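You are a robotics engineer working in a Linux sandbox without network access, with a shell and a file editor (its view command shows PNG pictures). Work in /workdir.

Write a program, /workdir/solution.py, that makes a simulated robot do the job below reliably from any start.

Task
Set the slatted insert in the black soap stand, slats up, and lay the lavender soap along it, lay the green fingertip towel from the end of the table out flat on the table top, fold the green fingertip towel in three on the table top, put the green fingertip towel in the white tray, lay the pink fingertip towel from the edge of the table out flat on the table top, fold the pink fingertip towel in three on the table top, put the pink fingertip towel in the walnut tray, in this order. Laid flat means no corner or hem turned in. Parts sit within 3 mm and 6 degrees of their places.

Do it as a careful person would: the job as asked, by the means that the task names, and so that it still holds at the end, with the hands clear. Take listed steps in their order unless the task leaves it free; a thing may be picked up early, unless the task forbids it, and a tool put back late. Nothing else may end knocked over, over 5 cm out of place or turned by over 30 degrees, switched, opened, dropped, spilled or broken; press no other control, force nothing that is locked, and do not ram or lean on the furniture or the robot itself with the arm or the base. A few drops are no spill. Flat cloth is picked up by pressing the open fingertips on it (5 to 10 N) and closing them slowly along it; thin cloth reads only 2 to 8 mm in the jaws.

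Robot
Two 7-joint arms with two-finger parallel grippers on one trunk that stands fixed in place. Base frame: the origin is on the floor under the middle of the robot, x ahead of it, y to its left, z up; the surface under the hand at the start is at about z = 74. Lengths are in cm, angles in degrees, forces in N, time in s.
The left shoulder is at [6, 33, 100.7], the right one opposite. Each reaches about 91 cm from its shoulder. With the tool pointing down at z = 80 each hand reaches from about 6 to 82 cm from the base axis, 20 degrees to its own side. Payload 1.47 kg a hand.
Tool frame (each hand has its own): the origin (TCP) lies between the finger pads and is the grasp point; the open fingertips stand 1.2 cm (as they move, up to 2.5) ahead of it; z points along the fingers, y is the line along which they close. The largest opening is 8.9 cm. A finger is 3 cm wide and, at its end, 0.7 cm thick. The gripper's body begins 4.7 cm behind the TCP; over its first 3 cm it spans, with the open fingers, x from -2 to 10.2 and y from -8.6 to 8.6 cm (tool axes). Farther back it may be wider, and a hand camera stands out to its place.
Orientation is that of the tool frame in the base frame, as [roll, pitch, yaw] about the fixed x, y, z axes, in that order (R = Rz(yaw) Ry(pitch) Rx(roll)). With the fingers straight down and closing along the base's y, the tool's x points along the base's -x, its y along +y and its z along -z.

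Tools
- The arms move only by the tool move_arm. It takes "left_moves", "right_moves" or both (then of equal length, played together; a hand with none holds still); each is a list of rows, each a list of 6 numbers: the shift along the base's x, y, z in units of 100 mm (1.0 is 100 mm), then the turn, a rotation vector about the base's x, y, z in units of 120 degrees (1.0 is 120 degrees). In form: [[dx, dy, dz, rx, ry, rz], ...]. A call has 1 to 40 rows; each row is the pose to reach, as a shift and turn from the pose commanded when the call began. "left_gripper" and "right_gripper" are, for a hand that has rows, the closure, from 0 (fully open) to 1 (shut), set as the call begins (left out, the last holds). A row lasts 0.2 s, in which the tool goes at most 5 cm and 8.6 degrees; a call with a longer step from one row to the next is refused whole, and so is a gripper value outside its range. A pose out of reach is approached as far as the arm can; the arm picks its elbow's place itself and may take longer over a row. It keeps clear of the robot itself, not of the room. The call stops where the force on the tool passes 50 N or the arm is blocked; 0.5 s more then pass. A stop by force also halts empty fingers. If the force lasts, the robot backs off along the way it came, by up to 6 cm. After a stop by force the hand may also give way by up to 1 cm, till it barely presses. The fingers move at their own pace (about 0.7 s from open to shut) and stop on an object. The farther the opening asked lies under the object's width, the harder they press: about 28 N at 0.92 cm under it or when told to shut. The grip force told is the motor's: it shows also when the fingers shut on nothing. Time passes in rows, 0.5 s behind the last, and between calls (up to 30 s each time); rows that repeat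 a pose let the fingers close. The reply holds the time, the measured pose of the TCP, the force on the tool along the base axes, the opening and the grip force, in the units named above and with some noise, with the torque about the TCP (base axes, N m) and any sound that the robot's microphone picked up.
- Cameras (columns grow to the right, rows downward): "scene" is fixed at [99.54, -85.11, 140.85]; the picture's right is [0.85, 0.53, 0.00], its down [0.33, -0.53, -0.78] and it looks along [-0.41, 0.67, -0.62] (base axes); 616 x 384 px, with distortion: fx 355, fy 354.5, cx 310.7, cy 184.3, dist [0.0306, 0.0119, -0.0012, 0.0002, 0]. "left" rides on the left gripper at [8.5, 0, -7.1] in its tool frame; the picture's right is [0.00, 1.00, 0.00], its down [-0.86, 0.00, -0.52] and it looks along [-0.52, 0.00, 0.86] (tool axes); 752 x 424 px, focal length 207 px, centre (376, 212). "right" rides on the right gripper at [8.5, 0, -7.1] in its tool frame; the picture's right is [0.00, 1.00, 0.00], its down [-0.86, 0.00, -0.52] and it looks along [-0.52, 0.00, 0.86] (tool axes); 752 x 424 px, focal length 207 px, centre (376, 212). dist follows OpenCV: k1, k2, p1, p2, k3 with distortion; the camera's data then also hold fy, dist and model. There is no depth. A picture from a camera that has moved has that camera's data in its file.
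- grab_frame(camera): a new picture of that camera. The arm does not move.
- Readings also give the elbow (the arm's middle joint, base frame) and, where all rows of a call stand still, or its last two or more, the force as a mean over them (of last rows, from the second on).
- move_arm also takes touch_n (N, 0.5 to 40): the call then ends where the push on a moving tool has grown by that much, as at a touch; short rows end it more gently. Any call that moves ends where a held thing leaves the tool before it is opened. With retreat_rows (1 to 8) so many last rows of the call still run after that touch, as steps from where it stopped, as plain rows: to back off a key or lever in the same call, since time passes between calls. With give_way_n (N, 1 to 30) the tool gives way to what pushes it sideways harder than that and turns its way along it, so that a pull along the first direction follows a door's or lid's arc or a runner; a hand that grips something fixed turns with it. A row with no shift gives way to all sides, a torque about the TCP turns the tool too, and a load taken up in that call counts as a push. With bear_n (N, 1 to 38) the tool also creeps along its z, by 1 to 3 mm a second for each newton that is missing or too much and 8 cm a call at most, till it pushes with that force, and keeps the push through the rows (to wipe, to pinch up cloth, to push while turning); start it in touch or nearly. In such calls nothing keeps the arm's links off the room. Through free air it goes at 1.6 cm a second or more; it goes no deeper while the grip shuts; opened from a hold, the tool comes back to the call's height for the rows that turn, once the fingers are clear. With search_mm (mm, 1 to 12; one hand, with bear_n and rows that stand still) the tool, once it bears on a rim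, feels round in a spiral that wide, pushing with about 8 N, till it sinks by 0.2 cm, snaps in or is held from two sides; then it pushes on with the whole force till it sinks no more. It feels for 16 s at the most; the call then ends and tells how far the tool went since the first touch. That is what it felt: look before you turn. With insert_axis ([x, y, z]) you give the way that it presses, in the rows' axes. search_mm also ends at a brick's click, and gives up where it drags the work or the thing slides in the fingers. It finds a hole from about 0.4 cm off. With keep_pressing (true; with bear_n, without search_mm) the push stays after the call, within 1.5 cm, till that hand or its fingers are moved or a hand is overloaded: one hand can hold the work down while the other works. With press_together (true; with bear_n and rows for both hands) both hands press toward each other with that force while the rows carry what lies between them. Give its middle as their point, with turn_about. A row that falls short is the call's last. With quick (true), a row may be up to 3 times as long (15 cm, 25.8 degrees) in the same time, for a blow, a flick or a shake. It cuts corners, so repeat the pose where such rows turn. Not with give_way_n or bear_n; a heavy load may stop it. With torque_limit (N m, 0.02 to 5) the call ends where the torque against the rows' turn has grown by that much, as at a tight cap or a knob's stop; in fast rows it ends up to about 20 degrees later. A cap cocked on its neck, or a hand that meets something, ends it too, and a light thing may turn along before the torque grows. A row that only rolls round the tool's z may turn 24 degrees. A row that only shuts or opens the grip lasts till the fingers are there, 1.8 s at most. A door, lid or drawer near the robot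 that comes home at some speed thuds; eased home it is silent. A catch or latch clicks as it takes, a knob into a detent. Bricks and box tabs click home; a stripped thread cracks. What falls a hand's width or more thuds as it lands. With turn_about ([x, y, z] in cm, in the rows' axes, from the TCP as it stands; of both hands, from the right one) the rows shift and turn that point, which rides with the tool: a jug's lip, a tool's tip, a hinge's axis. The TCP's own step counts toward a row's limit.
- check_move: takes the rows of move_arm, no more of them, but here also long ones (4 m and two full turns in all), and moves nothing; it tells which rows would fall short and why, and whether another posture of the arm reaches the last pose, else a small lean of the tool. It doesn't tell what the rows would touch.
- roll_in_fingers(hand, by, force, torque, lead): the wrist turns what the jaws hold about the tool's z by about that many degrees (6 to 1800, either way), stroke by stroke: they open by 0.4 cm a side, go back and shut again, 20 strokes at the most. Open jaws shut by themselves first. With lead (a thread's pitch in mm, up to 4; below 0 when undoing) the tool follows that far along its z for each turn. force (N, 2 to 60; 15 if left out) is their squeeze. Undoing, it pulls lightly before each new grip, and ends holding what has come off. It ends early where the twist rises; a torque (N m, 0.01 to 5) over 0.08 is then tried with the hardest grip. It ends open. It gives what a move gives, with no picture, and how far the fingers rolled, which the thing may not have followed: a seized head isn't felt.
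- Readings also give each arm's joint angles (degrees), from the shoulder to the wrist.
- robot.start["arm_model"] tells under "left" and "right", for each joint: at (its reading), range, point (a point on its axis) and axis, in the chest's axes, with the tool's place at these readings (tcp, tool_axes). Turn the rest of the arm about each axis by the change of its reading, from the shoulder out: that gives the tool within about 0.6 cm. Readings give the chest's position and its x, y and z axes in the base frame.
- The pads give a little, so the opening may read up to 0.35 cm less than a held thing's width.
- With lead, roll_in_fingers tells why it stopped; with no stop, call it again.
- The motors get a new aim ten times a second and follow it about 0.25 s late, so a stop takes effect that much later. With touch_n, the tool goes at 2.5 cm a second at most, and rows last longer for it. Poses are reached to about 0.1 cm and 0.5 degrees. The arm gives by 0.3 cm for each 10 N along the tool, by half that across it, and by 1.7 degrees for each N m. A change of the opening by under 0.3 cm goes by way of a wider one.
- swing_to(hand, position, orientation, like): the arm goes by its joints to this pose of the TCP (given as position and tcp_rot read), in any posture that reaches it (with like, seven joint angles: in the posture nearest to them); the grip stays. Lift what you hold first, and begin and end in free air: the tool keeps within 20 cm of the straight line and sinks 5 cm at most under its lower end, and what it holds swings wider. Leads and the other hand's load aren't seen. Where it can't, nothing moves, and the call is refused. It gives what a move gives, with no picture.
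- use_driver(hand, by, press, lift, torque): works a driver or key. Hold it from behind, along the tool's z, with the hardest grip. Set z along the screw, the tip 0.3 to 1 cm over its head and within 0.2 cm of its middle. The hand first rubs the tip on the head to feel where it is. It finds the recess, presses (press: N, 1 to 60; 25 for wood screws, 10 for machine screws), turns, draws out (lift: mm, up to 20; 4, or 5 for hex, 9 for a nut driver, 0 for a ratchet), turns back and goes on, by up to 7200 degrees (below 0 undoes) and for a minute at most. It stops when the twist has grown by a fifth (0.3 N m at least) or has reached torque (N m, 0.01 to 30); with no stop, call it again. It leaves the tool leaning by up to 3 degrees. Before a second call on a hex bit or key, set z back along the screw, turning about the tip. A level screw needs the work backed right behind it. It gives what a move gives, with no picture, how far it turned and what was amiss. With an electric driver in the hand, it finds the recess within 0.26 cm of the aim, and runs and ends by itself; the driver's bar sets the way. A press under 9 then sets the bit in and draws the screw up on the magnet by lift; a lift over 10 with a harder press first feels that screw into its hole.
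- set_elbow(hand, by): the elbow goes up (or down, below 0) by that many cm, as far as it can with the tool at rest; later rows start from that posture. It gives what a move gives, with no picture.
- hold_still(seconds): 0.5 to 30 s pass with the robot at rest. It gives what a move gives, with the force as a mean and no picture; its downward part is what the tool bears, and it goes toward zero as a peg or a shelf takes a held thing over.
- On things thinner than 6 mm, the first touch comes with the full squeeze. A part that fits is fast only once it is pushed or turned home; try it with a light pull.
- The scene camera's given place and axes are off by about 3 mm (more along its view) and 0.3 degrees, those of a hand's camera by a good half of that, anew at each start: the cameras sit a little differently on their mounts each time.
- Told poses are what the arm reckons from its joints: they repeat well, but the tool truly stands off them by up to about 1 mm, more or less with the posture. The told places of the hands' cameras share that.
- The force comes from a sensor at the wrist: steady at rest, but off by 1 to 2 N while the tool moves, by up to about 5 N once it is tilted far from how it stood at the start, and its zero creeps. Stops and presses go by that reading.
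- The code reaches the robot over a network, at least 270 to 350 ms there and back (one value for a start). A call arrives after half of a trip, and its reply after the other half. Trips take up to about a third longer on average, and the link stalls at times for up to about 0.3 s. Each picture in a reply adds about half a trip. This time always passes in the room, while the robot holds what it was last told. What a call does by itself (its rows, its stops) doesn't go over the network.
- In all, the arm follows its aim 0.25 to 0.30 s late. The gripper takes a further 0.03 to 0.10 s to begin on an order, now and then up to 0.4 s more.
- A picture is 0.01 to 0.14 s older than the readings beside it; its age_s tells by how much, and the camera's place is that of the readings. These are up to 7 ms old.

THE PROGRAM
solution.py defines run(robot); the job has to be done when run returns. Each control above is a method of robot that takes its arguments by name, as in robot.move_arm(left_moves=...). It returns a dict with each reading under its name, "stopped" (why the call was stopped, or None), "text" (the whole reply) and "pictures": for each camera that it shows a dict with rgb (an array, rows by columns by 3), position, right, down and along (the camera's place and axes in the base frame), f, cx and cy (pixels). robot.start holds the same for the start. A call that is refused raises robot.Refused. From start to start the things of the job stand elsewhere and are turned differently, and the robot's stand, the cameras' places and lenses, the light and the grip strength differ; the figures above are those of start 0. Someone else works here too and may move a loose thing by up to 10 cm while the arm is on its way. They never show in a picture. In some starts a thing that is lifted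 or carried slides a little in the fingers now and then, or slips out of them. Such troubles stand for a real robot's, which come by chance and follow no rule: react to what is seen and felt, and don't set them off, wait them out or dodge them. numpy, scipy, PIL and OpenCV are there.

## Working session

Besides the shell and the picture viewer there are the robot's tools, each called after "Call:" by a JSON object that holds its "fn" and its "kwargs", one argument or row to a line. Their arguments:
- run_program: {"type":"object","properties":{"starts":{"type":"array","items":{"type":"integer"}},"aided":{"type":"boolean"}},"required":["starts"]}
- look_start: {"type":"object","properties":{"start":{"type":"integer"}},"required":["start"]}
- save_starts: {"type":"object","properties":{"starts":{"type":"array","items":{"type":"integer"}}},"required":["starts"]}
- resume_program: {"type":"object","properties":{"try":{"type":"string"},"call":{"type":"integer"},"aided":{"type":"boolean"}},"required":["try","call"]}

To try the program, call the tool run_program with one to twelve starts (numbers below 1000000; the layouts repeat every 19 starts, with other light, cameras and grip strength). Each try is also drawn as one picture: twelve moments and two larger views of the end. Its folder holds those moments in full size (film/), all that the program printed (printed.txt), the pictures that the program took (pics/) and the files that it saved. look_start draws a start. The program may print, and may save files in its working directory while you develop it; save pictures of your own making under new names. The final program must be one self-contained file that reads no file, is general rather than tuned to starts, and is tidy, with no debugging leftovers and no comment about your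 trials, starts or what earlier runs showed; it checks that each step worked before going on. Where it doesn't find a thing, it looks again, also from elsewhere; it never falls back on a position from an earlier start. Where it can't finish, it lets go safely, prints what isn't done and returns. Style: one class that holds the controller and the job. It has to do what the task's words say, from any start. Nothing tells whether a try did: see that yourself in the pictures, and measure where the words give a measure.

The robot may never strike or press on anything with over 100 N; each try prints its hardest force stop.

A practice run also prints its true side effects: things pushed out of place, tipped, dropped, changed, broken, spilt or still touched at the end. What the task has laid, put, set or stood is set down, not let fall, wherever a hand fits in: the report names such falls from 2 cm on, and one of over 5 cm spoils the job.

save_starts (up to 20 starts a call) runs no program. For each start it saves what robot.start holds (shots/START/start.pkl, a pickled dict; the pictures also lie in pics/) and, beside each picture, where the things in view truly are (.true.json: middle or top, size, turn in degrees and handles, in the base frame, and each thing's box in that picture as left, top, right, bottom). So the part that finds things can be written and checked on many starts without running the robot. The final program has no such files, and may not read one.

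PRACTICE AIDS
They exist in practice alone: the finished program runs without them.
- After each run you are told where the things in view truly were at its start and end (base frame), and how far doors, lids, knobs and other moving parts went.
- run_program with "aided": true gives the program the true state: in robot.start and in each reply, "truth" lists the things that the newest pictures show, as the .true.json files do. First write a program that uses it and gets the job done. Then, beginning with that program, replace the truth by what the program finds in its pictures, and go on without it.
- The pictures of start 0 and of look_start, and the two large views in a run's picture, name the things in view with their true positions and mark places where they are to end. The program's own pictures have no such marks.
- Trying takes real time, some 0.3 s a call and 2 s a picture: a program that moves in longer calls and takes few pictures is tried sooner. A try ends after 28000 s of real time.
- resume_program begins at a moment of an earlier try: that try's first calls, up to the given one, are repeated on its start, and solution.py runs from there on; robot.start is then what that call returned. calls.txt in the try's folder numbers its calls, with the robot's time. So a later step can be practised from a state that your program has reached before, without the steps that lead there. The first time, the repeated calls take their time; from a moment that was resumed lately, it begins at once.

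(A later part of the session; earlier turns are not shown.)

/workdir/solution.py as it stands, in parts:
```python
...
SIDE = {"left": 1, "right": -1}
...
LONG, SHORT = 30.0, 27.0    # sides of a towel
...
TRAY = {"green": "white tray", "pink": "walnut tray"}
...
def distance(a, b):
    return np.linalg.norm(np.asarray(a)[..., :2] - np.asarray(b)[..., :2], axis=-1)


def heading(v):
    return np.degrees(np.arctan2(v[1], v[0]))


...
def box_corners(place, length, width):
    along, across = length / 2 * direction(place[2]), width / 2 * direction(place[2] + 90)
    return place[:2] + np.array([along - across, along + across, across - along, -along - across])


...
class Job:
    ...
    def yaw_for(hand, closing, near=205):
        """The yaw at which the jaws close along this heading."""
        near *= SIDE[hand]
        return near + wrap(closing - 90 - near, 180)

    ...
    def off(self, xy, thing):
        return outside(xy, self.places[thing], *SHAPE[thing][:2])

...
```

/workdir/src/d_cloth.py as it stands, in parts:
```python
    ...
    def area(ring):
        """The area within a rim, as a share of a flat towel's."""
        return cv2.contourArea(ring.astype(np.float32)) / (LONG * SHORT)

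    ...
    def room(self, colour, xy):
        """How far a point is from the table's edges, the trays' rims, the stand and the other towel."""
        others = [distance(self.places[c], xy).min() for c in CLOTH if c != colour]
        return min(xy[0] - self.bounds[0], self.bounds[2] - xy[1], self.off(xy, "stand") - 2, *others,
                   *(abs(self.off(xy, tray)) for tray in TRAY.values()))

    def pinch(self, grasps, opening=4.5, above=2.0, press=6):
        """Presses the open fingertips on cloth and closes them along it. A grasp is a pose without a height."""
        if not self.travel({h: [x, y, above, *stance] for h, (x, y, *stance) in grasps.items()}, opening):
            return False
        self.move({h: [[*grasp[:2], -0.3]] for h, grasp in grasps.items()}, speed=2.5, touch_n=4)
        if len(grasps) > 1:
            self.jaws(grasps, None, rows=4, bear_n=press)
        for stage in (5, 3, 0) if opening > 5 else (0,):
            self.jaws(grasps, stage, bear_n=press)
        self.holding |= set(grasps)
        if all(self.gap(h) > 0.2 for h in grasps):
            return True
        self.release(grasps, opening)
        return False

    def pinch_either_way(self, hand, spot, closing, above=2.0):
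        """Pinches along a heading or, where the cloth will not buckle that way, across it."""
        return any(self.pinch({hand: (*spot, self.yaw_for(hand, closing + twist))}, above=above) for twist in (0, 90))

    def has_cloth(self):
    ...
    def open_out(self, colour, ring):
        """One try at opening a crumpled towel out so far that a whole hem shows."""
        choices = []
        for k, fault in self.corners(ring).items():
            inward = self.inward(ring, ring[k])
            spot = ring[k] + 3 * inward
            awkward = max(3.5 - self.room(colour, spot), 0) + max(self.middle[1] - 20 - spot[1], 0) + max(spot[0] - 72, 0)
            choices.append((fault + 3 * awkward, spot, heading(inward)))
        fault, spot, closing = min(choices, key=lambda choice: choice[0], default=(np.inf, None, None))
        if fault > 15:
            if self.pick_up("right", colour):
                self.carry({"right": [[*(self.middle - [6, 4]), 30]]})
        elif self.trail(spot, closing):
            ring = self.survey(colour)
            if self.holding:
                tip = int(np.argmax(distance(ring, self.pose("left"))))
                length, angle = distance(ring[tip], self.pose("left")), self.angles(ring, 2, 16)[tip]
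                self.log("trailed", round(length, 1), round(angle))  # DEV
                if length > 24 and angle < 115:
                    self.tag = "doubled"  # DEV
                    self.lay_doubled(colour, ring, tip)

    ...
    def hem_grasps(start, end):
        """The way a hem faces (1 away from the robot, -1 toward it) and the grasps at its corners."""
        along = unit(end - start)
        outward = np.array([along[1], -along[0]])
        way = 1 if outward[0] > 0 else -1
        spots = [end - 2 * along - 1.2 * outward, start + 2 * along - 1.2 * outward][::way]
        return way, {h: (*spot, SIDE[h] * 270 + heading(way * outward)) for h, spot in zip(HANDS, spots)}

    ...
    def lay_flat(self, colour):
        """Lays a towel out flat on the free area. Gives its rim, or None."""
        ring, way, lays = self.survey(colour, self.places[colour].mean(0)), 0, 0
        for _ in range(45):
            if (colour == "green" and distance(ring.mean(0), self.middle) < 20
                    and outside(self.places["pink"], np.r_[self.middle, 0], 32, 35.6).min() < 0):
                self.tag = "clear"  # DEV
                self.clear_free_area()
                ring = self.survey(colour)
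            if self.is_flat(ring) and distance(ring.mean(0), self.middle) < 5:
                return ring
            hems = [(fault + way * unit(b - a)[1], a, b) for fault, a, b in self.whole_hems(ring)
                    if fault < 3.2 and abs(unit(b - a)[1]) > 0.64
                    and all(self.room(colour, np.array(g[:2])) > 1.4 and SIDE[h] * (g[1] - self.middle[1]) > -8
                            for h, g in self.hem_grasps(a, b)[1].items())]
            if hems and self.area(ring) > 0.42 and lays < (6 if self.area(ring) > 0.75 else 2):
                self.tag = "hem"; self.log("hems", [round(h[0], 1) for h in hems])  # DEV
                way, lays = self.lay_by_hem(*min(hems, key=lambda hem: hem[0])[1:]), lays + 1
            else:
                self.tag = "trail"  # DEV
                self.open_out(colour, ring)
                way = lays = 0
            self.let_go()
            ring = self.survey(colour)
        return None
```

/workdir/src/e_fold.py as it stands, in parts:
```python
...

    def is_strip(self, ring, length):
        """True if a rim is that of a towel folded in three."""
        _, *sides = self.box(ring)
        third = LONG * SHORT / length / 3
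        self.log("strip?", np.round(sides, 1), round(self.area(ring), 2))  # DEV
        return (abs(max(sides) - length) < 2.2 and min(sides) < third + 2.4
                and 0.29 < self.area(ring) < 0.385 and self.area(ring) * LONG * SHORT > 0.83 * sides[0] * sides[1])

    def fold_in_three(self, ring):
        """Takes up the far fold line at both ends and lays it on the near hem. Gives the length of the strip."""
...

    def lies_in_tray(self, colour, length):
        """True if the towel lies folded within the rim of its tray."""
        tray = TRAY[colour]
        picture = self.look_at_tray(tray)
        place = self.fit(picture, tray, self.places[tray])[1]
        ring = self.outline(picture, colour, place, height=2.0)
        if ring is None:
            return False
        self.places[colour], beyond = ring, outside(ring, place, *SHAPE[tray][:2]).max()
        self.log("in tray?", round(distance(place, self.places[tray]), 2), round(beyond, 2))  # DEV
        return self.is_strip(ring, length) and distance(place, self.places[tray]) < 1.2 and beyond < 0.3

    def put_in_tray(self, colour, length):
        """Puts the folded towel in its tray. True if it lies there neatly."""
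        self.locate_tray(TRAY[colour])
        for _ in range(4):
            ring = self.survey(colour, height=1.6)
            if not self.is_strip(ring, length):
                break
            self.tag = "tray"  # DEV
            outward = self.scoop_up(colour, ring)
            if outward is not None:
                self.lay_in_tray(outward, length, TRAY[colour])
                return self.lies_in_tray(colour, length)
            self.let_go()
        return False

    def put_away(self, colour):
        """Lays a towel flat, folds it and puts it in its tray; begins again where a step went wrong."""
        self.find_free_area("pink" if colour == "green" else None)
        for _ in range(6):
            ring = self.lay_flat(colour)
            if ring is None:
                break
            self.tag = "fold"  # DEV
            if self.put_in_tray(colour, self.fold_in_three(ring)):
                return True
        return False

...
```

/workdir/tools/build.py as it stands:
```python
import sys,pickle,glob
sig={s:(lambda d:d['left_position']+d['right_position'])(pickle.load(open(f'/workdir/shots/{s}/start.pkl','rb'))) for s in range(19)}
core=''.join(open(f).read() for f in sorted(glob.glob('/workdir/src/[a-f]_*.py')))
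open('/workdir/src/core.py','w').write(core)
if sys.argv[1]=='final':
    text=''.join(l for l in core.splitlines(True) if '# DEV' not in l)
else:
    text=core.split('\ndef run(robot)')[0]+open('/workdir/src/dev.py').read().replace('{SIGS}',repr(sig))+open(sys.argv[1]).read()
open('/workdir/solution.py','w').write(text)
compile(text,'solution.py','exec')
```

```bash
cd /workdir && cp -r src src_v6 && python3 - <<'EOF'
import re
p='src/d_cloth.py'
s=open(p).read()
s=s.replace('''    def pinch(self, grasps, opening=4.5, above=2.0, press=6):
''','''    def on_rim(self, grasp, opening):
        """True if the open fingers would come down on the rim of a tray at this grasp."""
        offsets = [self.off(box_corners(np.array(grasp), 3, opening + 1.6), tray) for tray in TRAY.values()]
        return any(offset.min() < 0.4 and offset.max() > -1 for offset in offsets)

    def pinch(self, grasps, opening=4.5, above=2.0, press=6):
''')
s=s.replace('''        return any(self.pinch({hand: (*spot, self.yaw_for(hand, closing + twist))}, above=above) for twist in (0, 90))
''','''        grasps = [(*spot, self.yaw_for(hand, closing + twist)) for twist in (0, 90)]
        return any(self.pinch({hand: grasp}, above=above) for grasp in grasps if not self.on_rim(grasp, 4.5))
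''')
s=s.replace('''            choices.append((fault + 3 * awkward, spot, heading(inward)))
''','''            if not self.on_rim((*spot, heading(inward) + 90), 4.5):
                choices.append((fault + 3 * awkward, spot, heading(inward)))
''')
s=s.replace('''                    and all(self.room(colour, np.array(g[:2])) > 1.4 and SIDE[h] * (g[1] - self.middle[1]) > -8
                            for h, g in self.hem_grasps(a, b)[1].items())]
''','''                    and all(self.room(colour, np.array(g[:2])) > 1.4 and not self.on_rim(g, 3.5)
                            and SIDE[h] * (g[1] - self.middle[1]) > -8 for h, g in self.hem_grasps(a, b)[1].items())]
''')
open(p,'w').write(s)

p='src/e_fold.py'
s=open(p).read()
s=s.replace('''    def is_strip(self, ring, length):
        """True if a rim is that of a towel folded in three."""
''','''    def is_strip(self, ring, length, slack=0.0):
        """True if a rim is that of a towel folded in three; its layers may stand out by the slack as well."""
''')
s=s.replace('''        return (abs(max(sides) - length) < 2.2 and min(sides) < third + 2.4
                and 0.29 < self.area(ring) < 0.385 and self.area(ring) * LONG * SHORT > 0.83 * sides[0] * sides[1])
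''','''        return (abs(max(sides) - length) < 2.2 + slack and min(sides) < third + 2.4 + slack and 0.29 < self.area(ring) < 0.385
                and self.area(ring) * LONG * SHORT > 0.83 * (sides[0] - slack) * (sides[1] - slack))
''')
s=s.replace('def lies_in_tray(self, colour, length):','def lies_in_tray(self, colour, length, slack):')
s=s.replace('return self.is_strip(ring, length) and distance(place','return self.is_strip(ring, length, slack) and distance(place')
s=s.replace('def put_in_tray(self, colour, length):','def put_in_tray(self, colour, length, slack):')
s=s.replace('return self.lies_in_tray(colour, length)','return self.lies_in_tray(colour, length, slack)')
s=s.replace('''        for _ in range(6):
            ring = self.lay_flat(colour)
''','''        for slack in (0, 0.2, 0.4, 0.6, 0.6, 0.6, 0.6, 0.6):
            ring = self.lay_flat(colour)
''')
s=s.replace('self.put_in_tray(colour, self.fold_in_three(ring)):','self.put_in_tray(colour, self.fold_in_three(ring), slack):')
open(p,'w').write(s)
EOF
diff -r src_v6 src; python3 tools/build.py final; python3 -m pyflakes solution.py 2>&1 | head; awk '{ if (length($0) > 135) print FILENAME": "FNR": "length($0) }' solution.py; ls tools exp; cat runs/049_*305*/calls.txt 2>/dev/null | head -3; ls runs | tail -14
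```

```text
diff -r src_v6/d_cloth.py src/d_cloth.py
85a86,90
>     def on_rim(self, grasp, opening):
>         """True if the open fingers would come down on the rim of a tray at this grasp."""
>         offsets = [self.off(box_corners(np.array(grasp), 3, opening + 1.6), tray) for tray in TRAY.values()]
>         return any(offset.min() < 0.4 and offset.max() > -1 for offset in offsets)
> 
103c108,109
<         return any(self.pinch({hand: (*spot, self.yaw_for(hand, closing + twist))}, above=above) for twist in (0, 90))
---
>         grasps = [(*spot, self.yaw_for(hand, closing + twist)) for twist in (0, 90)]
>         return any(self.pinch({hand: grasp}, above=above) for grasp in grasps if not self.on_rim(grasp, 4.5))
185c191,192
<             choices.append((fault + 3 * awkward, spot, heading(inward)))
---
>             if not self.on_rim((*spot, heading(inward) + 90), 4.5):
>                 choices.append((fault + 3 * awkward, spot, heading(inward)))
235,236c242,243
<                     and all(self.room(colour, np.array(g[:2])) > 1.4 and SIDE[h] * (g[1] - self.middle[1]) > -8
<                             for h, g in self.hem_grasps(a, b)[1].items())]
---
>                     and all(self.room(colour, np.array(g[:2])) > 1.4 and not self.on_rim(g, 3.5)
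>                             and SIDE[h] * (g[1] - self.middle[1]) > -8 for h, g in self.hem_grasps(a, b)[1].items())]
diff -r src_v6/e_fold.py src/e_fold.py
4,5c4,5
<     def is_strip(self, ring, length):
<         """True if a rim is that of a towel folded in three."""
---
>     def is_strip(self, ring, length, slack=0.0):
>         """True if a rim is that of a towel folded in three; its layers may stand out by the slack as well."""
9,10c9,10
<         return (abs(max(sides) - length) < 2.2 and min(sides) < third + 2.4
<                 and 0.29 < self.area(ring) < 0.385 and self.area(ring) * LONG * SHORT > 0.83 * sides[0] * sides[1])
---
>         return (abs(max(sides) - length) < 2.2 + slack and min(sides) < third + 2.4 + slack and 0.29 < self.area(ring) < 0.385
>                 and self.area(ring) * LONG * SHORT > 0.83 * (sides[0] - slack) * (sides[1] - slack))
75c75
<     def lies_in_tray(self, colour, length):
---
>     def lies_in_tray(self, colour, length, slack):
85c85
<         return self.is_strip(ring, length) and distance(place, self.places[tray]) < 1.2 and beyond < 0.3
---
>         return self.is_strip(ring, length, slack) and distance(place, self.places[tray]) < 1.2 and beyond < 0.3
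87c87
<     def put_in_tray(self, colour, length):
---
>     def put_in_tray(self, colour, length, slack):
98c98
<                 return self.lies_in_tray(colour, length)
---
>                 return self.lies_in_tray(colour, length, slack)
105c105
<         for _ in range(6):
---
>         for slack in (0, 0.2, 0.4, 0.6, 0.6, 0.6, 0.6, 0.6):
110c110
<             if self.put_in_tray(colour, self.fold_in_three(ring)):
---
>             if self.put_in_tray(colour, self.fold_in_three(ring), slack):
python3.13: No module named pyflakes
exp:
carry.py
d57.py
d71.py
d71p.py
d88.py
d94.py
e1.py
e10.py
e11.py
e12.py
e13.py
e14.py
e15.py
e16.py
e17.py
e18.py
e19.py
e2.py
e3.py
e4.py
e5.py
e6.py
e7.py
e8.py
e9.py
fold.py
scoop.py

tools:
build.py
colors.py
kin.py
last.sh
mk.sh
montage.py
ortho.py
rings.py
stack.py
state.py
t_bias.py
t_bias2.py
t_bias3.py
t_final.py
t_find.py
t_fit.py
t_held.py
t_held2.py
t_hem.py
t_hem2.py
t_over.py
t_pinch.py
t_pink.py
t_pinkmove.py
t_plan.py
t_ring.py
t_seq.py
t_shade.py
t_soap.py
t_stand.py
t_stand2.py
t_stand3.py
t_stand4.py
t_stand_un.py
t_swivel.py
t_tray.py
t_tray2.py
t_wal.py
t_wall.py
tab.py
v1.py
v10.py
v2.py
v3.py
v4.py
v5.py
v6.py
v7.py
v8.py
v9.py
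1 4.1 s swing_to
2 8.2 s swing_to
3 10.2 s move_arm
048_start285
048_start302
049_start304
049_start305
049_start306
049_start307
049_start308
049_start309
049_start310
049_start311
049_start312
049_start313
049_start314
049_start315
```

Call:
{"fn": "run_program", "kwargs": {
  "starts": [305,316,317,318,319,320,321,322,323,324,325,326]
}}

```text
start 305: the program ran to its end; ended at 605 s after 253 calls; force stops 0; side effects: none; picture: runs/050_start305/film.png
truly, at the start (base frame, cm): slatted insert middle [58.0, -18.4, 74.8], turned 95.0 degrees; lavender soap middle [72.3, 10.1, 75.1], turned 106.0 degrees; fingertip towel middle [63.7, 25.4, 76.5], its own corners [[68.5, 24.6, 74.3], [63.5, 16.5, 74.3], [56.8, 17.4, 74.3], [71.7, 29.7, 74.3]], 23% lying open; table top top [70.0, -30.5, 74.0], turned -90.0 degrees; tray white top [52.0, -53.9, 74.6], turned 0.0 degrees; fingertip towel middle [40.0, 23.2, 76.0], its own corners [[43.3, 30.8, 74.3], [49.0, 22.9, 74.3], [28.0, 18.2, 74.3], [41.1, 28.5, 76.7]], 34% lying open; tray walnut top [49.9, -34.3, 74.6], turned -5.0 degrees; walnut tray middle [49.9, -34.3, 75.3], turned -5.0 degrees; soap stand middle [67.0, -8.5, 74.9], turned -90.0 degrees
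truly, at the end (base frame, cm): slatted insert middle [67.1, -8.5, 75.8], turned 90.0 degrees; lavender soap middle [67.0, -8.6, 77.8], turned -90.0 degrees; fingertip towel middle [51.9, -53.1, 75.5], its own corners [[65.4, -59.2, 74.9], [36.5, -56.7, 74.9], [38.1, -47.3, 76.9], [66.9, -50.6, 76.9]], 37% lying open; table top top [70.0, -30.5, 74.0], turned -90.0 degrees; tray white top [52.0, -53.9, 74.6], turned 0.0 degrees; fingertip towel middle [50.5, -34.0, 75.6], its own corners [[35.8, -30.1, 74.9], [65.0, -30.2, 74.9], [63.4, -39.3, 76.6], [36.0, -35.5, 76.5]], 36% lying open; tray walnut top [49.9, -34.3, 74.6], turned -5.0 degrees; walnut tray middle [49.9, -34.3, 75.3], turned -5.0 degrees; soap stand middle [67.0, -8.5, 74.9], turned -90.0 degrees; white tray middle [52.0, -53.9, 75.3], turned 0.0 degrees

start 316: the program ran to its end; ended at 766 s after 313 calls; force stops 0; side effects: none; picture: runs/050_start316/film.png
truly, at the start (base frame, cm): slatted insert middle [51.0, 7.0, 74.8], turned 7.0 degrees; lavender soap middle [53.0, -10.3, 75.1], turned -43.0 degrees; fingertip towel middle [58.7, 30.4, 76.5], its own corners [[63.5, 29.6, 74.3], [58.5, 21.5, 74.3], [51.8, 22.4, 74.3], [66.7, 34.7, 74.3]], 23% lying open; table top top [65.0, -25.5, 74.0], turned -90.0 degrees; tray white top [41.5, -48.8, 74.6], turned -1.0 degrees; fingertip towel middle [35.0, 28.2, 76.0], its own corners [[38.3, 35.8, 74.3], [44.0, 27.9, 74.3], [23.0, 23.2, 74.3], [36.1, 33.5, 76.7]], 34% lying open; tray walnut top [44.6, -27.6, 74.6], turned 9.0 degrees; soap stand middle [62.0, -3.5, 74.9], turned -90.0 degrees; walnut tray middle [44.6, -27.6, 75.3], turned 9.0 degrees
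truly, at the end (base frame, cm): slatted insert middle [62.1, -3.5, 75.8], turned -90.0 degrees; lavender soap middle [62.0, -3.5, 77.8], turned 90.0 degrees; fingertip towel middle [41.7, -48.7, 75.5], its own corners [[55.1, -44.0, 76.3], [54.2, -53.7, 74.9], [27.7, -53.3, 74.9], [29.1, -45.0, 76.6]], 36% lying open; table top top [65.0, -25.5, 74.0], turned -90.0 degrees; tray white top [41.5, -48.8, 74.6], turned -1.0 degrees; fingertip towel middle [44.8, -27.3, 75.5], its own corners [[31.9, -34.8, 75.7], [59.6, -28.6, 76.4], [58.4, -20.5, 75.0], [29.8, -24.4, 75.0]], 38% lying open; tray walnut top [44.6, -27.6, 74.6], turned 9.0 degrees; walnut tray middle [44.6, -27.6, 75.3], turned 9.0 degrees; soap stand middle [62.0, -3.5, 74.9], turned -90.0 degrees; white tray middle [41.5, -48.8, 75.3], turned -1.0 degrees

start 317: the program ran to its end; ended at 489 s after 223 calls; force stops 0; side effects: none; picture: runs/050_start317/film.png
truly, at the start (base frame, cm): slatted insert middle [51.4, -2.8, 74.8], turned 54.0 degrees; lavender soap middle [72.5, -16.0, 75.1], turned 63.0 degrees; fingertip towel middle [58.7, 20.4, 76.5], its own corners [[63.6, 19.6, 74.3], [58.5, 11.5, 74.3], [51.8, 12.4, 74.3], [66.7, 24.7, 74.3]], 23% lying open; table top top [65.0, -35.5, 74.0], turned -90.0 degrees; tray white top [43.8, -57.6, 74.6], turned -6.0 degrees; fingertip towel middle [38.4, 18.2, 75.9], its own corners [[40.2, 25.7, 74.3], [48.4, 17.7, 74.3], [26.0, 14.1, 74.3], [39.1, 23.3, 75.8]], 36% lying open; tray walnut top [44.0, -37.6, 74.6], turned 6.0 degrees; walnut tray middle [44.0, -37.6, 75.3], turned 6.0 degrees; soap stand middle [62.0, -13.5, 74.9], turned -90.0 degrees
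truly, at the end (base frame, cm): slatted insert middle [61.6, -11.1, 76.6], turned 85.0 degrees; lavender soap middle [72.5, -16.0, 75.1], turned 63.0 degrees; fingertip towel middle [58.7, 20.4, 76.5], its own corners [[63.6, 19.6, 74.3], [58.5, 11.5, 74.3], [51.8, 12.4, 74.3], [66.7, 24.7, 74.3]], 23% lying open; table top top [65.0, -35.5, 74.0], turned -90.0 degrees; tray white top [43.8, -57.6, 74.6], turned -6.0 degrees; fingertip towel middle [38.4, 18.2, 75.9], its own corners [[40.2, 25.7, 74.3], [48.4, 17.7, 74.3], [26.0, 14.1, 74.3], [39.1, 23.3, 75.8]], 36% lying open; tray walnut top [44.0, -37.6, 74.6], turned 6.0 degrees; walnut tray middle [44.0, -37.6, 75.3], turned 6.0 degrees; soap stand middle [62.1, -13.5, 74.9], turned -90.0 degrees
Not done: set the insert in the stand and lay the soap on it
Not done: lay out, fold and put away the green towel
Not done: lay out, fold and put away the pink towel
Not done: leave the soap in its place

start 318: the program ran to its end; ended at 751 s after 290 calls; force stops 0; side effects: none; picture: runs/050_start318/film.png
truly, at the start (base frame, cm): slatted insert middle [67.2, 23.1, 74.8], turned -61.0 degrees; lavender soap middle [71.4, -10.4, 75.1], turned 173.0 degrees; fingertip towel middle [63.7, 40.3, 76.5], its own corners [[68.6, 39.5, 74.3], [63.5, 31.4, 74.3], [56.8, 32.4, 74.3], [71.7, 44.6, 74.3]], 23% lying open; table top top [70.0, -15.5, 74.0], turned -90.0 degrees; tray white top [51.9, -36.3, 74.6], turned -9.0 degrees; fingertip towel middle [40.0, 38.2, 76.0], its own corners [[43.3, 45.8, 74.3], [49.0, 37.9, 74.3], [28.0, 33.2, 74.3], [41.1, 43.4, 76.7]], 34% lying open; tray walnut top [47.8, -16.2, 74.6], turned -5.0 degrees; blue pyjama top middle [67.4, -70.0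, 76.9], its own corners (two of the hem, then the upper outer ends) [[72.2, -72.0, 74.2], [65.6, -71.4, 74.1], [58.8, -72.0, 74.1], [73.9, -66.2, 74.1]], the middle of its top edge [61.9, -68.5, 76.2], 20% lying open; white tray middle [51.9, -36.3, 75.3], turned -9.0 degrees; soap stand middle [67.0, 6.5, 74.9], turned -90.0 degrees
truly, at the end (base frame, cm): slatted insert middle [67.1, 6.5, 75.8], turned -90.0 degrees; lavender soap middle [67.1, 6.5, 77.8], turned -90.0 degrees; fingertip towel middle [51.7, -36.5, 75.5], its own corners [[36.1, -37.4, 75.0], [64.9, -43.2, 75.1], [66.2, -34.2, 76.4], [37.6, -32.6, 76.9]], 36% lying open; table top top [70.0, -15.5, 74.0], turned -90.0 degrees; tray white top [51.9, -36.3, 74.6], turned -9.0 degrees; fingertip towel middle [48.9, -16.2, 75.6], its own corners [[62.8, -13.7, 75.0], [33.9, -11.6, 74.9], [34.4, -17.4, 76.6], [62.6, -22.4, 76.1]], 36% lying open; tray walnut top [47.8, -16.2, 74.6], turned -5.0 degrees; walnut tray middle [47.8, -16.2, 75.3], turned -5.0 degrees; white tray middle [51.9, -36.3, 75.3], turned -9.0 degrees; soap stand middle [67.0, 6.5, 74.9], turned -90.0 degrees

start 319: the program ran to its end; ended at 586 s after 232 calls; force stops 0; side effects: none; picture: runs/050_start319/film.png
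truly, at the start (base frame, cm): slatted insert middle [63.4, 13.4, 74.8], turned -68.0 degrees; lavender soap middle [68.7, -17.7, 75.1], turned 124.0 degrees; fingertip towel middle [58.7, 30.3, 76.5], its own corners [[63.6, 29.5, 74.3], [58.5, 21.4, 74.3], [52.2, 22.2, 74.3], [66.7, 34.7, 74.3]], 23% lying open; table top top [65.0, -25.5, 74.0], turned -90.0 degrees; tray white top [47.0, -48.5, 74.6], turned -7.0 degrees; fingertip towel middle [39.6, 26.8, 75.9], its own corners [[41.7, 34.3, 74.3], [49.5, 26.9, 74.3], [27.8, 21.7, 74.3], [39.1, 32.7, 77.1]], 39% lying open; tray walnut top [42.8, -26.1, 74.6], turned 10.0 degrees; white tray middle [47.0, -48.5, 75.3], turned -7.0 degrees; blue pyjama top middle [62.4, -80.0, 76.9], its own corners (two of the hem, then the upper outer ends) [[67.2, -82.0, 74.2], [60.6, -81.4, 74.1], [53.8, -82.0, 74.1], [68.9, -76.2, 74.1]], the middle of its top edge [56.9, -78.5, 76.2], 20% lying open; walnut tray middle [42.8, -26.1, 75.3], turned 10.0 degrees
truly, at the end (base frame, cm): slatted insert middle [62.1, -3.5, 75.8], turned -90.0 degrees; lavender soap middle [62.2, -3.5, 77.8], turned -90.0 degrees; fingertip towel middle [47.6, -48.6, 75.6], its own corners [[34.7, -52.8, 76.5], [34.9, -42.0, 74.9], [60.5, -44.8, 75.0], [58.6, -54.2, 76.5]], 35% lying open; table top top [65.0, -25.5, 74.0], turned -90.0 degrees; tray white top [47.0, -48.5, 74.6], turned -7.0 degrees; fingertip towel middle [43.4, -25.9, 75.5], its own corners [[31.0, -33.8, 75.1], [58.5, -26.6, 76.5], [56.9, -19.1, 74.9], [28.1, -23.5, 74.9]], 38% lying open; tray walnut top [42.8, -26.1, 74.6], turned 10.0 degrees; walnut tray middle [42.8, -26.1, 75.3], turned 10.0 degrees; soap stand middle [62.0, -3.5, 74.9], turned -90.0 degrees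; white tray middle [47.0, -48.5, 75.3], turned -7.0 degrees

start 320: the program ran to its end; ended at 543 s after 209 calls; force stops 0; side effects: none; picture: runs/050_start320/film.png
truly, at the start (base frame, cm): slatted insert middle [57.8, 4.4, 74.8], turned -104.0 degrees; lavender soap middle [71.4, -23.4, 75.1], turned -45.0 degrees; fingertip towel middle [63.7, 25.4, 76.5], its own corners [[68.5, 24.6, 74.3], [63.5, 16.5, 74.3], [56.8, 17.4, 74.3], [71.7, 29.7, 74.3]], 23% lying open; table top top [70.0, -30.5, 74.0], turned -90.0 degrees; tray white top [49.0, -53.4, 74.6], turned -8.0 degrees; fingertip towel middle [44.2, 26.4, 76.0], its own corners [[47.2, 34.3, 74.3], [53.9, 25.6, 74.3], [31.8, 23.1, 74.3], [45.5, 31.4, 75.5]], 35% lying open; tray walnut top [47.3, -31.2, 74.6], turned -5.0 degrees; white tray middle [49.0, -53.4, 75.3], turned -8.0 degrees; blue pyjama top middle [67.4, -84.9, 76.9], its own corners (two of the hem, then the upper outer ends) [[72.2, -86.9, 74.2], [65.7, -86.4, 74.1], [58.9, -87.0, 74.1], [73.9, -81.2, 74.1]], the middle of its top edge [61.9, -83.5, 76.2], 20% lying open
truly, at the end (base frame, cm): slatted insert middle [67.0, -8.5, 75.8], turned -90.0 degrees; lavender soap middle [67.1, -8.5, 77.8], turned 90.0 degrees; fingertip towel middle [48.9, -53.4, 75.5], its own corners [[33.3, -54.9, 75.0], [62.2, -59.5, 75.0], [63.5, -50.2, 76.7], [34.6, -50.2, 76.7]], 37% lying open; table top top [70.0, -30.5, 74.0], turned -90.0 degrees; tray white top [49.0, -53.4, 74.6], turned -8.0 degrees; fingertip towel middle [47.2, -30.9, 75.6], its own corners [[32.3, -27.1, 74.9], [61.6, -27.2, 74.9], [60.4, -36.3, 76.5], [32.5, -31.6, 76.5]], 37% lying open; tray walnut top [47.3, -31.2, 74.6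], turned -5.0 degrees; walnut tray middle [47.3, -31.2, 75.3], turned -5.0 degrees; soap stand middle [67.0, -8.5, 74.9], turned -90.0 degrees; white tray middle [49.0, -53.4, 75.3], turned -8.0 degrees

start 321: the program ran to its end; ended at 645 s after 269 calls; force stops 0; side effects: none; picture: runs/050_start321/film.png
truly, at the start (base frame, cm): slatted insert middle [65.1, -9.0, 74.8], turned -174.0 degrees; lavender soap middle [77.4, -13.0, 75.1], turned -122.0 degrees; fingertip towel middle [63.7, 35.3, 76.5], its own corners [[68.6, 34.5, 74.3], [63.5, 26.4, 74.3], [56.8, 27.4, 74.3], [71.7, 39.6, 74.3]], 23% lying open; table top top [70.0, -20.5, 74.0], turned -90.0 degrees; tray white top [48.8, -41.3, 74.6], turned -2.0 degrees; fingertip towel middle [44.9, 37.7, 75.8], its own corners [[48.1, 45.1, 74.3], [54.6, 35.6, 74.3], [32.9, 35.0, 74.3], [46.5, 42.2, 75.8]], 36% lying open; tray walnut top [50.8, -23.0, 74.6], turned 3.0 degrees; white tray middle [48.8, -41.3, 75.3], turned -2.0 degrees
truly, at the end (base frame, cm): slatted insert middle [67.0, 1.5, 75.8], turned -90.0 degrees; lavender soap middle [67.0, 1.4, 77.8], turned 90.0 degrees; fingertip towel middle [49.2, -41.1, 75.6], its own corners [[61.2, -35.9, 74.9], [61.4, -46.7, 76.7], [36.4, -43.5, 76.9], [34.9, -38.0, 74.9]], 37% lying open; table top top [70.0, -20.5, 74.0], turned -90.0 degrees; tray white top [48.8, -41.3, 74.6], turned -2.0 degrees; fingertip towel middle [49.5, -22.7, 75.6], its own corners [[63.7, -25.9, 76.7], [35.3, -26.1, 77.0], [34.2, -21.0, 74.9], [63.2, -17.2, 74.9]], 36% lying open; tray walnut top [50.8, -23.0, 74.6], turned 3.0 degrees; walnut tray middle [50.8, -23.0, 75.3], turned 3.0 degrees; white tray middle [48.8, -41.3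, 75.3], turned -2.0 degrees; soap stand middle [67.0, 1.5, 74.9], turned -90.0 degrees

start 322: the program ran to its end; ended at 899 s after 381 calls; force stops 0; side effects: none; picture: runs/050_start322/film.png
truly, at the start (base frame, cm): slatted insert middle [57.6, -6.4, 74.8], turned 76.0 degrees; lavender soap middle [71.3, -34.7, 75.1], turned -65.0 degrees; fingertip towel middle [58.7, 10.4, 76.5], its own corners [[63.6, 9.6, 74.3], [58.5, 1.5, 74.3], [51.8, 2.4, 74.3], [66.7, 14.7, 74.3]], 23% lying open; table top top [65.0, -45.5, 74.0], turned -90.0 degrees; tray white top [48.5, -67.9, 74.6], turned 4.0 degrees; fingertip towel middle [35.0, 8.2, 76.0], its own corners [[38.3, 15.8, 74.3], [44.0, 7.9, 74.3], [23.0, 3.2, 74.3], [36.1, 13.5, 76.7]], 34% lying open; tray walnut top [43.1, -49.1, 74.6], turned -4.0 degrees; white tray middle [48.5, -67.9, 75.3], turned 4.0 degrees; walnut tray middle [43.1, -49.1, 75.3], turned -4.0 degrees
truly, at the end (base frame, cm): slatted insert middle [62.0, -23.4, 75.8], turned 90.0 degrees; lavender soap middle [61.9, -23.6, 77.8], turned 90.0 degrees; fingertip towel middle [49.3, -68.2, 75.6], its own corners [[34.3, -72.8, 74.9], [63.8, -71.7, 74.9], [62.3, -62.3, 76.3], [35.2, -64.6, 76.6]], 35% lying open; table top top [65.0, -45.5, 74.0], turned -90.0 degrees; tray white top [48.5, -67.9, 74.6], turned 4.0 degrees; fingertip towel middle [43.0, -49.3, 75.5], its own corners [[28.8, -52.1, 77.4], [56.6, -53.6, 76.9], [57.4, -45.3, 74.9], [28.3, -45.0, 74.9]], 36% lying open; tray walnut top [43.1, -49.1, 74.6], turned -4.0 degrees; soap stand middle [62.0, -23.5, 74.9], turned -90.0 degrees; walnut tray middle [43.1, -49.1, 75.3], turned -4.0 degrees

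start 323: the program ran to its end; ended at 648 s after 259 calls; force stops 0; side effects: none; picture: runs/050_start323/film.png
truly, at the start (base frame, cm): slatted insert middle [81.0, 1.1, 74.8], turned 19.0 degrees; lavender soap middle [64.5, -19.9, 75.1], turned -33.0 degrees; fingertip towel middle [63.7, 25.4, 76.5], its own corners [[68.5, 24.6, 74.3], [63.5, 16.5, 74.3], [56.8, 17.4, 74.3], [71.7, 29.7, 74.3]], 23% lying open; table top top [70.0, -30.5, 74.0], turned -90.0 degrees; tray white top [54.7, -52.9, 74.6], turned -2.0 degrees; fingertip towel middle [40.0, 23.2, 76.0], its own corners [[43.3, 30.8, 74.3], [49.0, 22.9, 74.3], [28.0, 18.2, 74.3], [41.1, 28.5, 76.7]], 34% lying open; tray walnut top [48.0, -33.2, 74.6], turned 2.0 degrees; walnut tray middle [48.0, -33.2, 75.3], turned 2.0 degrees; soap stand middle [67.0, -8.5, 74.9], turned -90.0 degrees
truly, at the end (base frame, cm): slatted insert middle [67.0, -8.5, 75.8], turned 90.0 degrees; lavender soap middle [67.0, -8.5, 77.8], turned 90.0 degrees; fingertip towel middle [54.5, -53.5, 75.5], its own corners [[68.8, -50.0, 76.8], [40.0, -50.6, 76.5], [39.3, -56.0, 75.0], [68.7, -58.7, 75.0]], 35% lying open; table top top [70.0, -30.5, 74.0], turned -90.0 degrees; tray white top [54.7, -52.9, 74.6], turned -2.0 degrees; fingertip towel middle [49.1, -33.2, 75.6], its own corners [[34.8, -29.7, 75.0], [35.9, -36.1, 77.0], [62.2, -38.1, 76.4], [61.6, -28.2, 74.9]], 36% lying open; tray walnut top [48.0, -33.2, 74.6], turned 2.0 degrees; walnut tray middle [48.0, -33.2, 75.3], turned 2.0 degrees; soap stand middle [67.0, -8.5, 74.9], turned -90.0 degrees; white tray middle [54.7, -52.9, 75.3], turned -2.0 degrees

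start 324: the program ran to its end; ended at 930 s after 372 calls; force stops 0; side effects: none; picture: runs/050_start324/film.png
truly, at the start (base frame, cm): slatted insert middle [58.0, -18.4, 74.8], turned 95.0 degrees; lavender soap middle [72.3, 10.1, 75.1], turned 106.0 degrees; fingertip towel middle [63.7, 25.4, 76.5], its own corners [[68.5, 24.6, 74.3], [63.5, 16.5, 74.3], [56.8, 17.4, 74.3], [71.7, 29.7, 74.3]], 23% lying open; table top top [70.0, -30.5, 74.0], turned -90.0 degrees; tray white top [52.0, -53.9, 74.6], turned 0.0 degrees; fingertip towel middle [40.0, 23.2, 76.0], its own corners [[43.3, 30.8, 74.3], [49.0, 22.9, 74.3], [28.0, 18.2, 74.3], [41.1, 28.5, 76.7]], 34% lying open; tray walnut top [49.9, -34.3, 74.6], turned -5.0 degrees; walnut tray middle [49.9, -34.3, 75.3], turned -5.0 degrees; soap stand middle [67.0, -8.5, 74.9], turned -90.0 degrees
truly, at the end (base frame, cm): slatted insert middle [67.1, -8.4, 75.8], turned 90.0 degrees; lavender soap middle [67.0, -8.4, 77.8], turned -90.0 degrees; fingertip towel middle [51.3, -54.1, 75.5], its own corners [[36.1, -57.3, 74.9], [65.5, -58.7, 75.1], [65.6, -50.0, 76.4], [36.9, -51.7, 77.1]], 36% lying open; table top top [70.0, -30.5, 74.0], turned -90.0 degrees; tray white top [52.0, -53.9, 74.6], turned 0.0 degrees; fingertip towel middle [49.7, -34.1, 75.6], its own corners [[36.9, -37.6, 76.7], [35.9, -29.7, 74.9], [61.9, -29.6, 74.9], [62.5, -39.2, 76.4]], 35% lying open; tray walnut top [49.9, -34.3, 74.6], turned -5.0 degrees; walnut tray middle [49.9, -34.3, 75.3], turned -5.0 degrees; soap stand middle [67.0, -8.5, 74.9], turned -90.0 degrees; white tray middle [52.0, -53.9, 75.3], turned 0.0 degrees

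start 325: the program ran to its end; ended at 511 s after 215 calls; force stops 0; side effects: none; picture: runs/050_start325/film.png
truly, at the start (base frame, cm): slatted insert middle [55.8, 15.3, 74.8], turned 2.0 degrees; lavender soap middle [61.6, -9.9, 75.1], turned 27.0 degrees; fingertip towel middle [63.7, 35.3, 76.6], its own corners [[68.6, 34.6, 74.3], [63.5, 26.5, 74.3], [57.0, 27.3, 74.3], [71.7, 39.7, 74.3]], 23% lying open; table top top [70.0, -20.5, 74.0], turned -90.0 degrees; tray white top [51.9, -42.3, 74.6], turned -2.0 degrees; fingertip towel middle [45.8, 35.6, 75.8], its own corners [[48.6, 43.1, 74.3], [54.6, 33.4, 74.2], [33.9, 33.1, 74.3], [46.8, 40.4, 77.2]], 37% lying open; tray walnut top [50.4, -24.0, 74.6], turned -5.0 degrees; walnut tray middle [50.4, -24.0, 75.3], turned -5.0 degrees; soap stand middle [67.0, 1.5, 74.9], turned -90.0 degrees; white tray middle [51.9, -42.3, 75.3], turned -2.0 degrees
truly, at the end (base frame, cm): slatted insert middle [66.9, 1.6, 75.8], turned -90.0 degrees; lavender soap middle [67.0, 1.6, 77.8], turned 89.0 degrees; fingertip towel middle [52.5, -42.4, 75.6], its own corners [[38.6, -37.6, 75.0], [39.8, -46.4, 77.0], [65.3, -47.4, 76.7], [65.2, -37.4, 74.9]], 35% lying open; table top top [70.0, -20.5, 74.0], turned -90.0 degrees; tray white top [51.9, -42.3, 74.6], turned -2.0 degrees; fingertip towel middle [51.3, -23.8, 75.6], its own corners [[37.8, -18.5, 74.9], [38.7, -27.4, 77.5], [64.2, -29.2, 76.6], [64.1, -19.8, 74.9]], 35% lying open; tray walnut top [50.4, -24.0, 74.6], turned -5.0 degrees; walnut tray middle [50.4, -24.0, 75.3], turned -5.0 degrees; white tray middle [51.9, -42.3, 75.3], turned -2.0 degrees; soap stand middle [67.0, 1.5, 74.9], turned -90.0 degrees

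start 326: the program ran to its end; ended at 767 s after 313 calls; force stops 0; side effects: none; picture: runs/050_start326/film.png
truly, at the start (base frame, cm): slatted insert middle [79.4, 11.5, 74.8], turned 10.0 degrees; lavender soap middle [70.8, -9.5, 75.1], turned 151.0 degrees; fingertip towel middle [58.7, 30.4, 76.5], its own corners [[63.5, 29.6, 74.3], [58.5, 21.5, 74.3], [51.8, 22.4, 74.3], [66.7, 34.7, 74.3]], 23% lying open; table top top [65.0, -25.5, 74.0], turned -90.0 degrees; tray white top [49.1, -48.5, 74.6], turned -5.0 degrees; fingertip towel middle [35.0, 28.2, 76.0], its own corners [[38.3, 35.8, 74.3], [44.0, 27.9, 74.3], [23.0, 23.2, 74.3], [36.1, 33.5, 76.7]], 34% lying open; tray walnut top [44.9, -28.6, 74.6], turned 1.0 degrees; white tray middle [49.1, -48.5, 75.3], turned -5.0 degrees; blue pyjama top middle [62.4, -79.9, 76.9], its own corners (two of the hem, then the upper outer ends) [[67.2, -81.9, 74.2], [60.7, -81.4, 74.1], [53.9, -82.0, 74.1], [68.9, -76.2, 74.1]], the middle of its top edge [56.9, -78.5, 76.2], 20% lying open; soap stand middle [62.0, -3.5, 74.9], turned -90.0 degrees
truly, at the end (base frame, cm): slatted insert middle [62.0, -3.5, 75.8], turned 90.0 degrees; lavender soap middle [62.0, -3.6, 77.8], turned -90.0 degrees; fingertip towel middle [48.2, -48.0, 75.5], its own corners [[34.9, -40.7, 75.2], [63.1, -46.5, 76.4], [62.0, -54.7, 74.9], [32.9, -50.8, 74.9]], 38% lying open; table top top [65.0, -25.5, 74.0], turned -90.0 degrees; tray white top [49.1, -48.5, 74.6], turned -5.0 degrees; fingertip towel middle [45.5, -28.7, 75.6], its own corners [[58.0, -34.0, 76.6], [57.8, -23.4, 75.0], [31.4, -25.0, 75.3], [33.1, -32.1, 77.2]], 36% lying open; tray walnut top [44.9, -28.6, 74.6],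 turned 1.0 degrees; walnut tray middle [44.9, -28.6, 75.3], turned 1.0 degrees; soap stand middle [62.0, -3.5, 74.9], turned -90.0 degrees; white tray middle [49.1, -48.5, 75.3], turned -5.0 degrees
```

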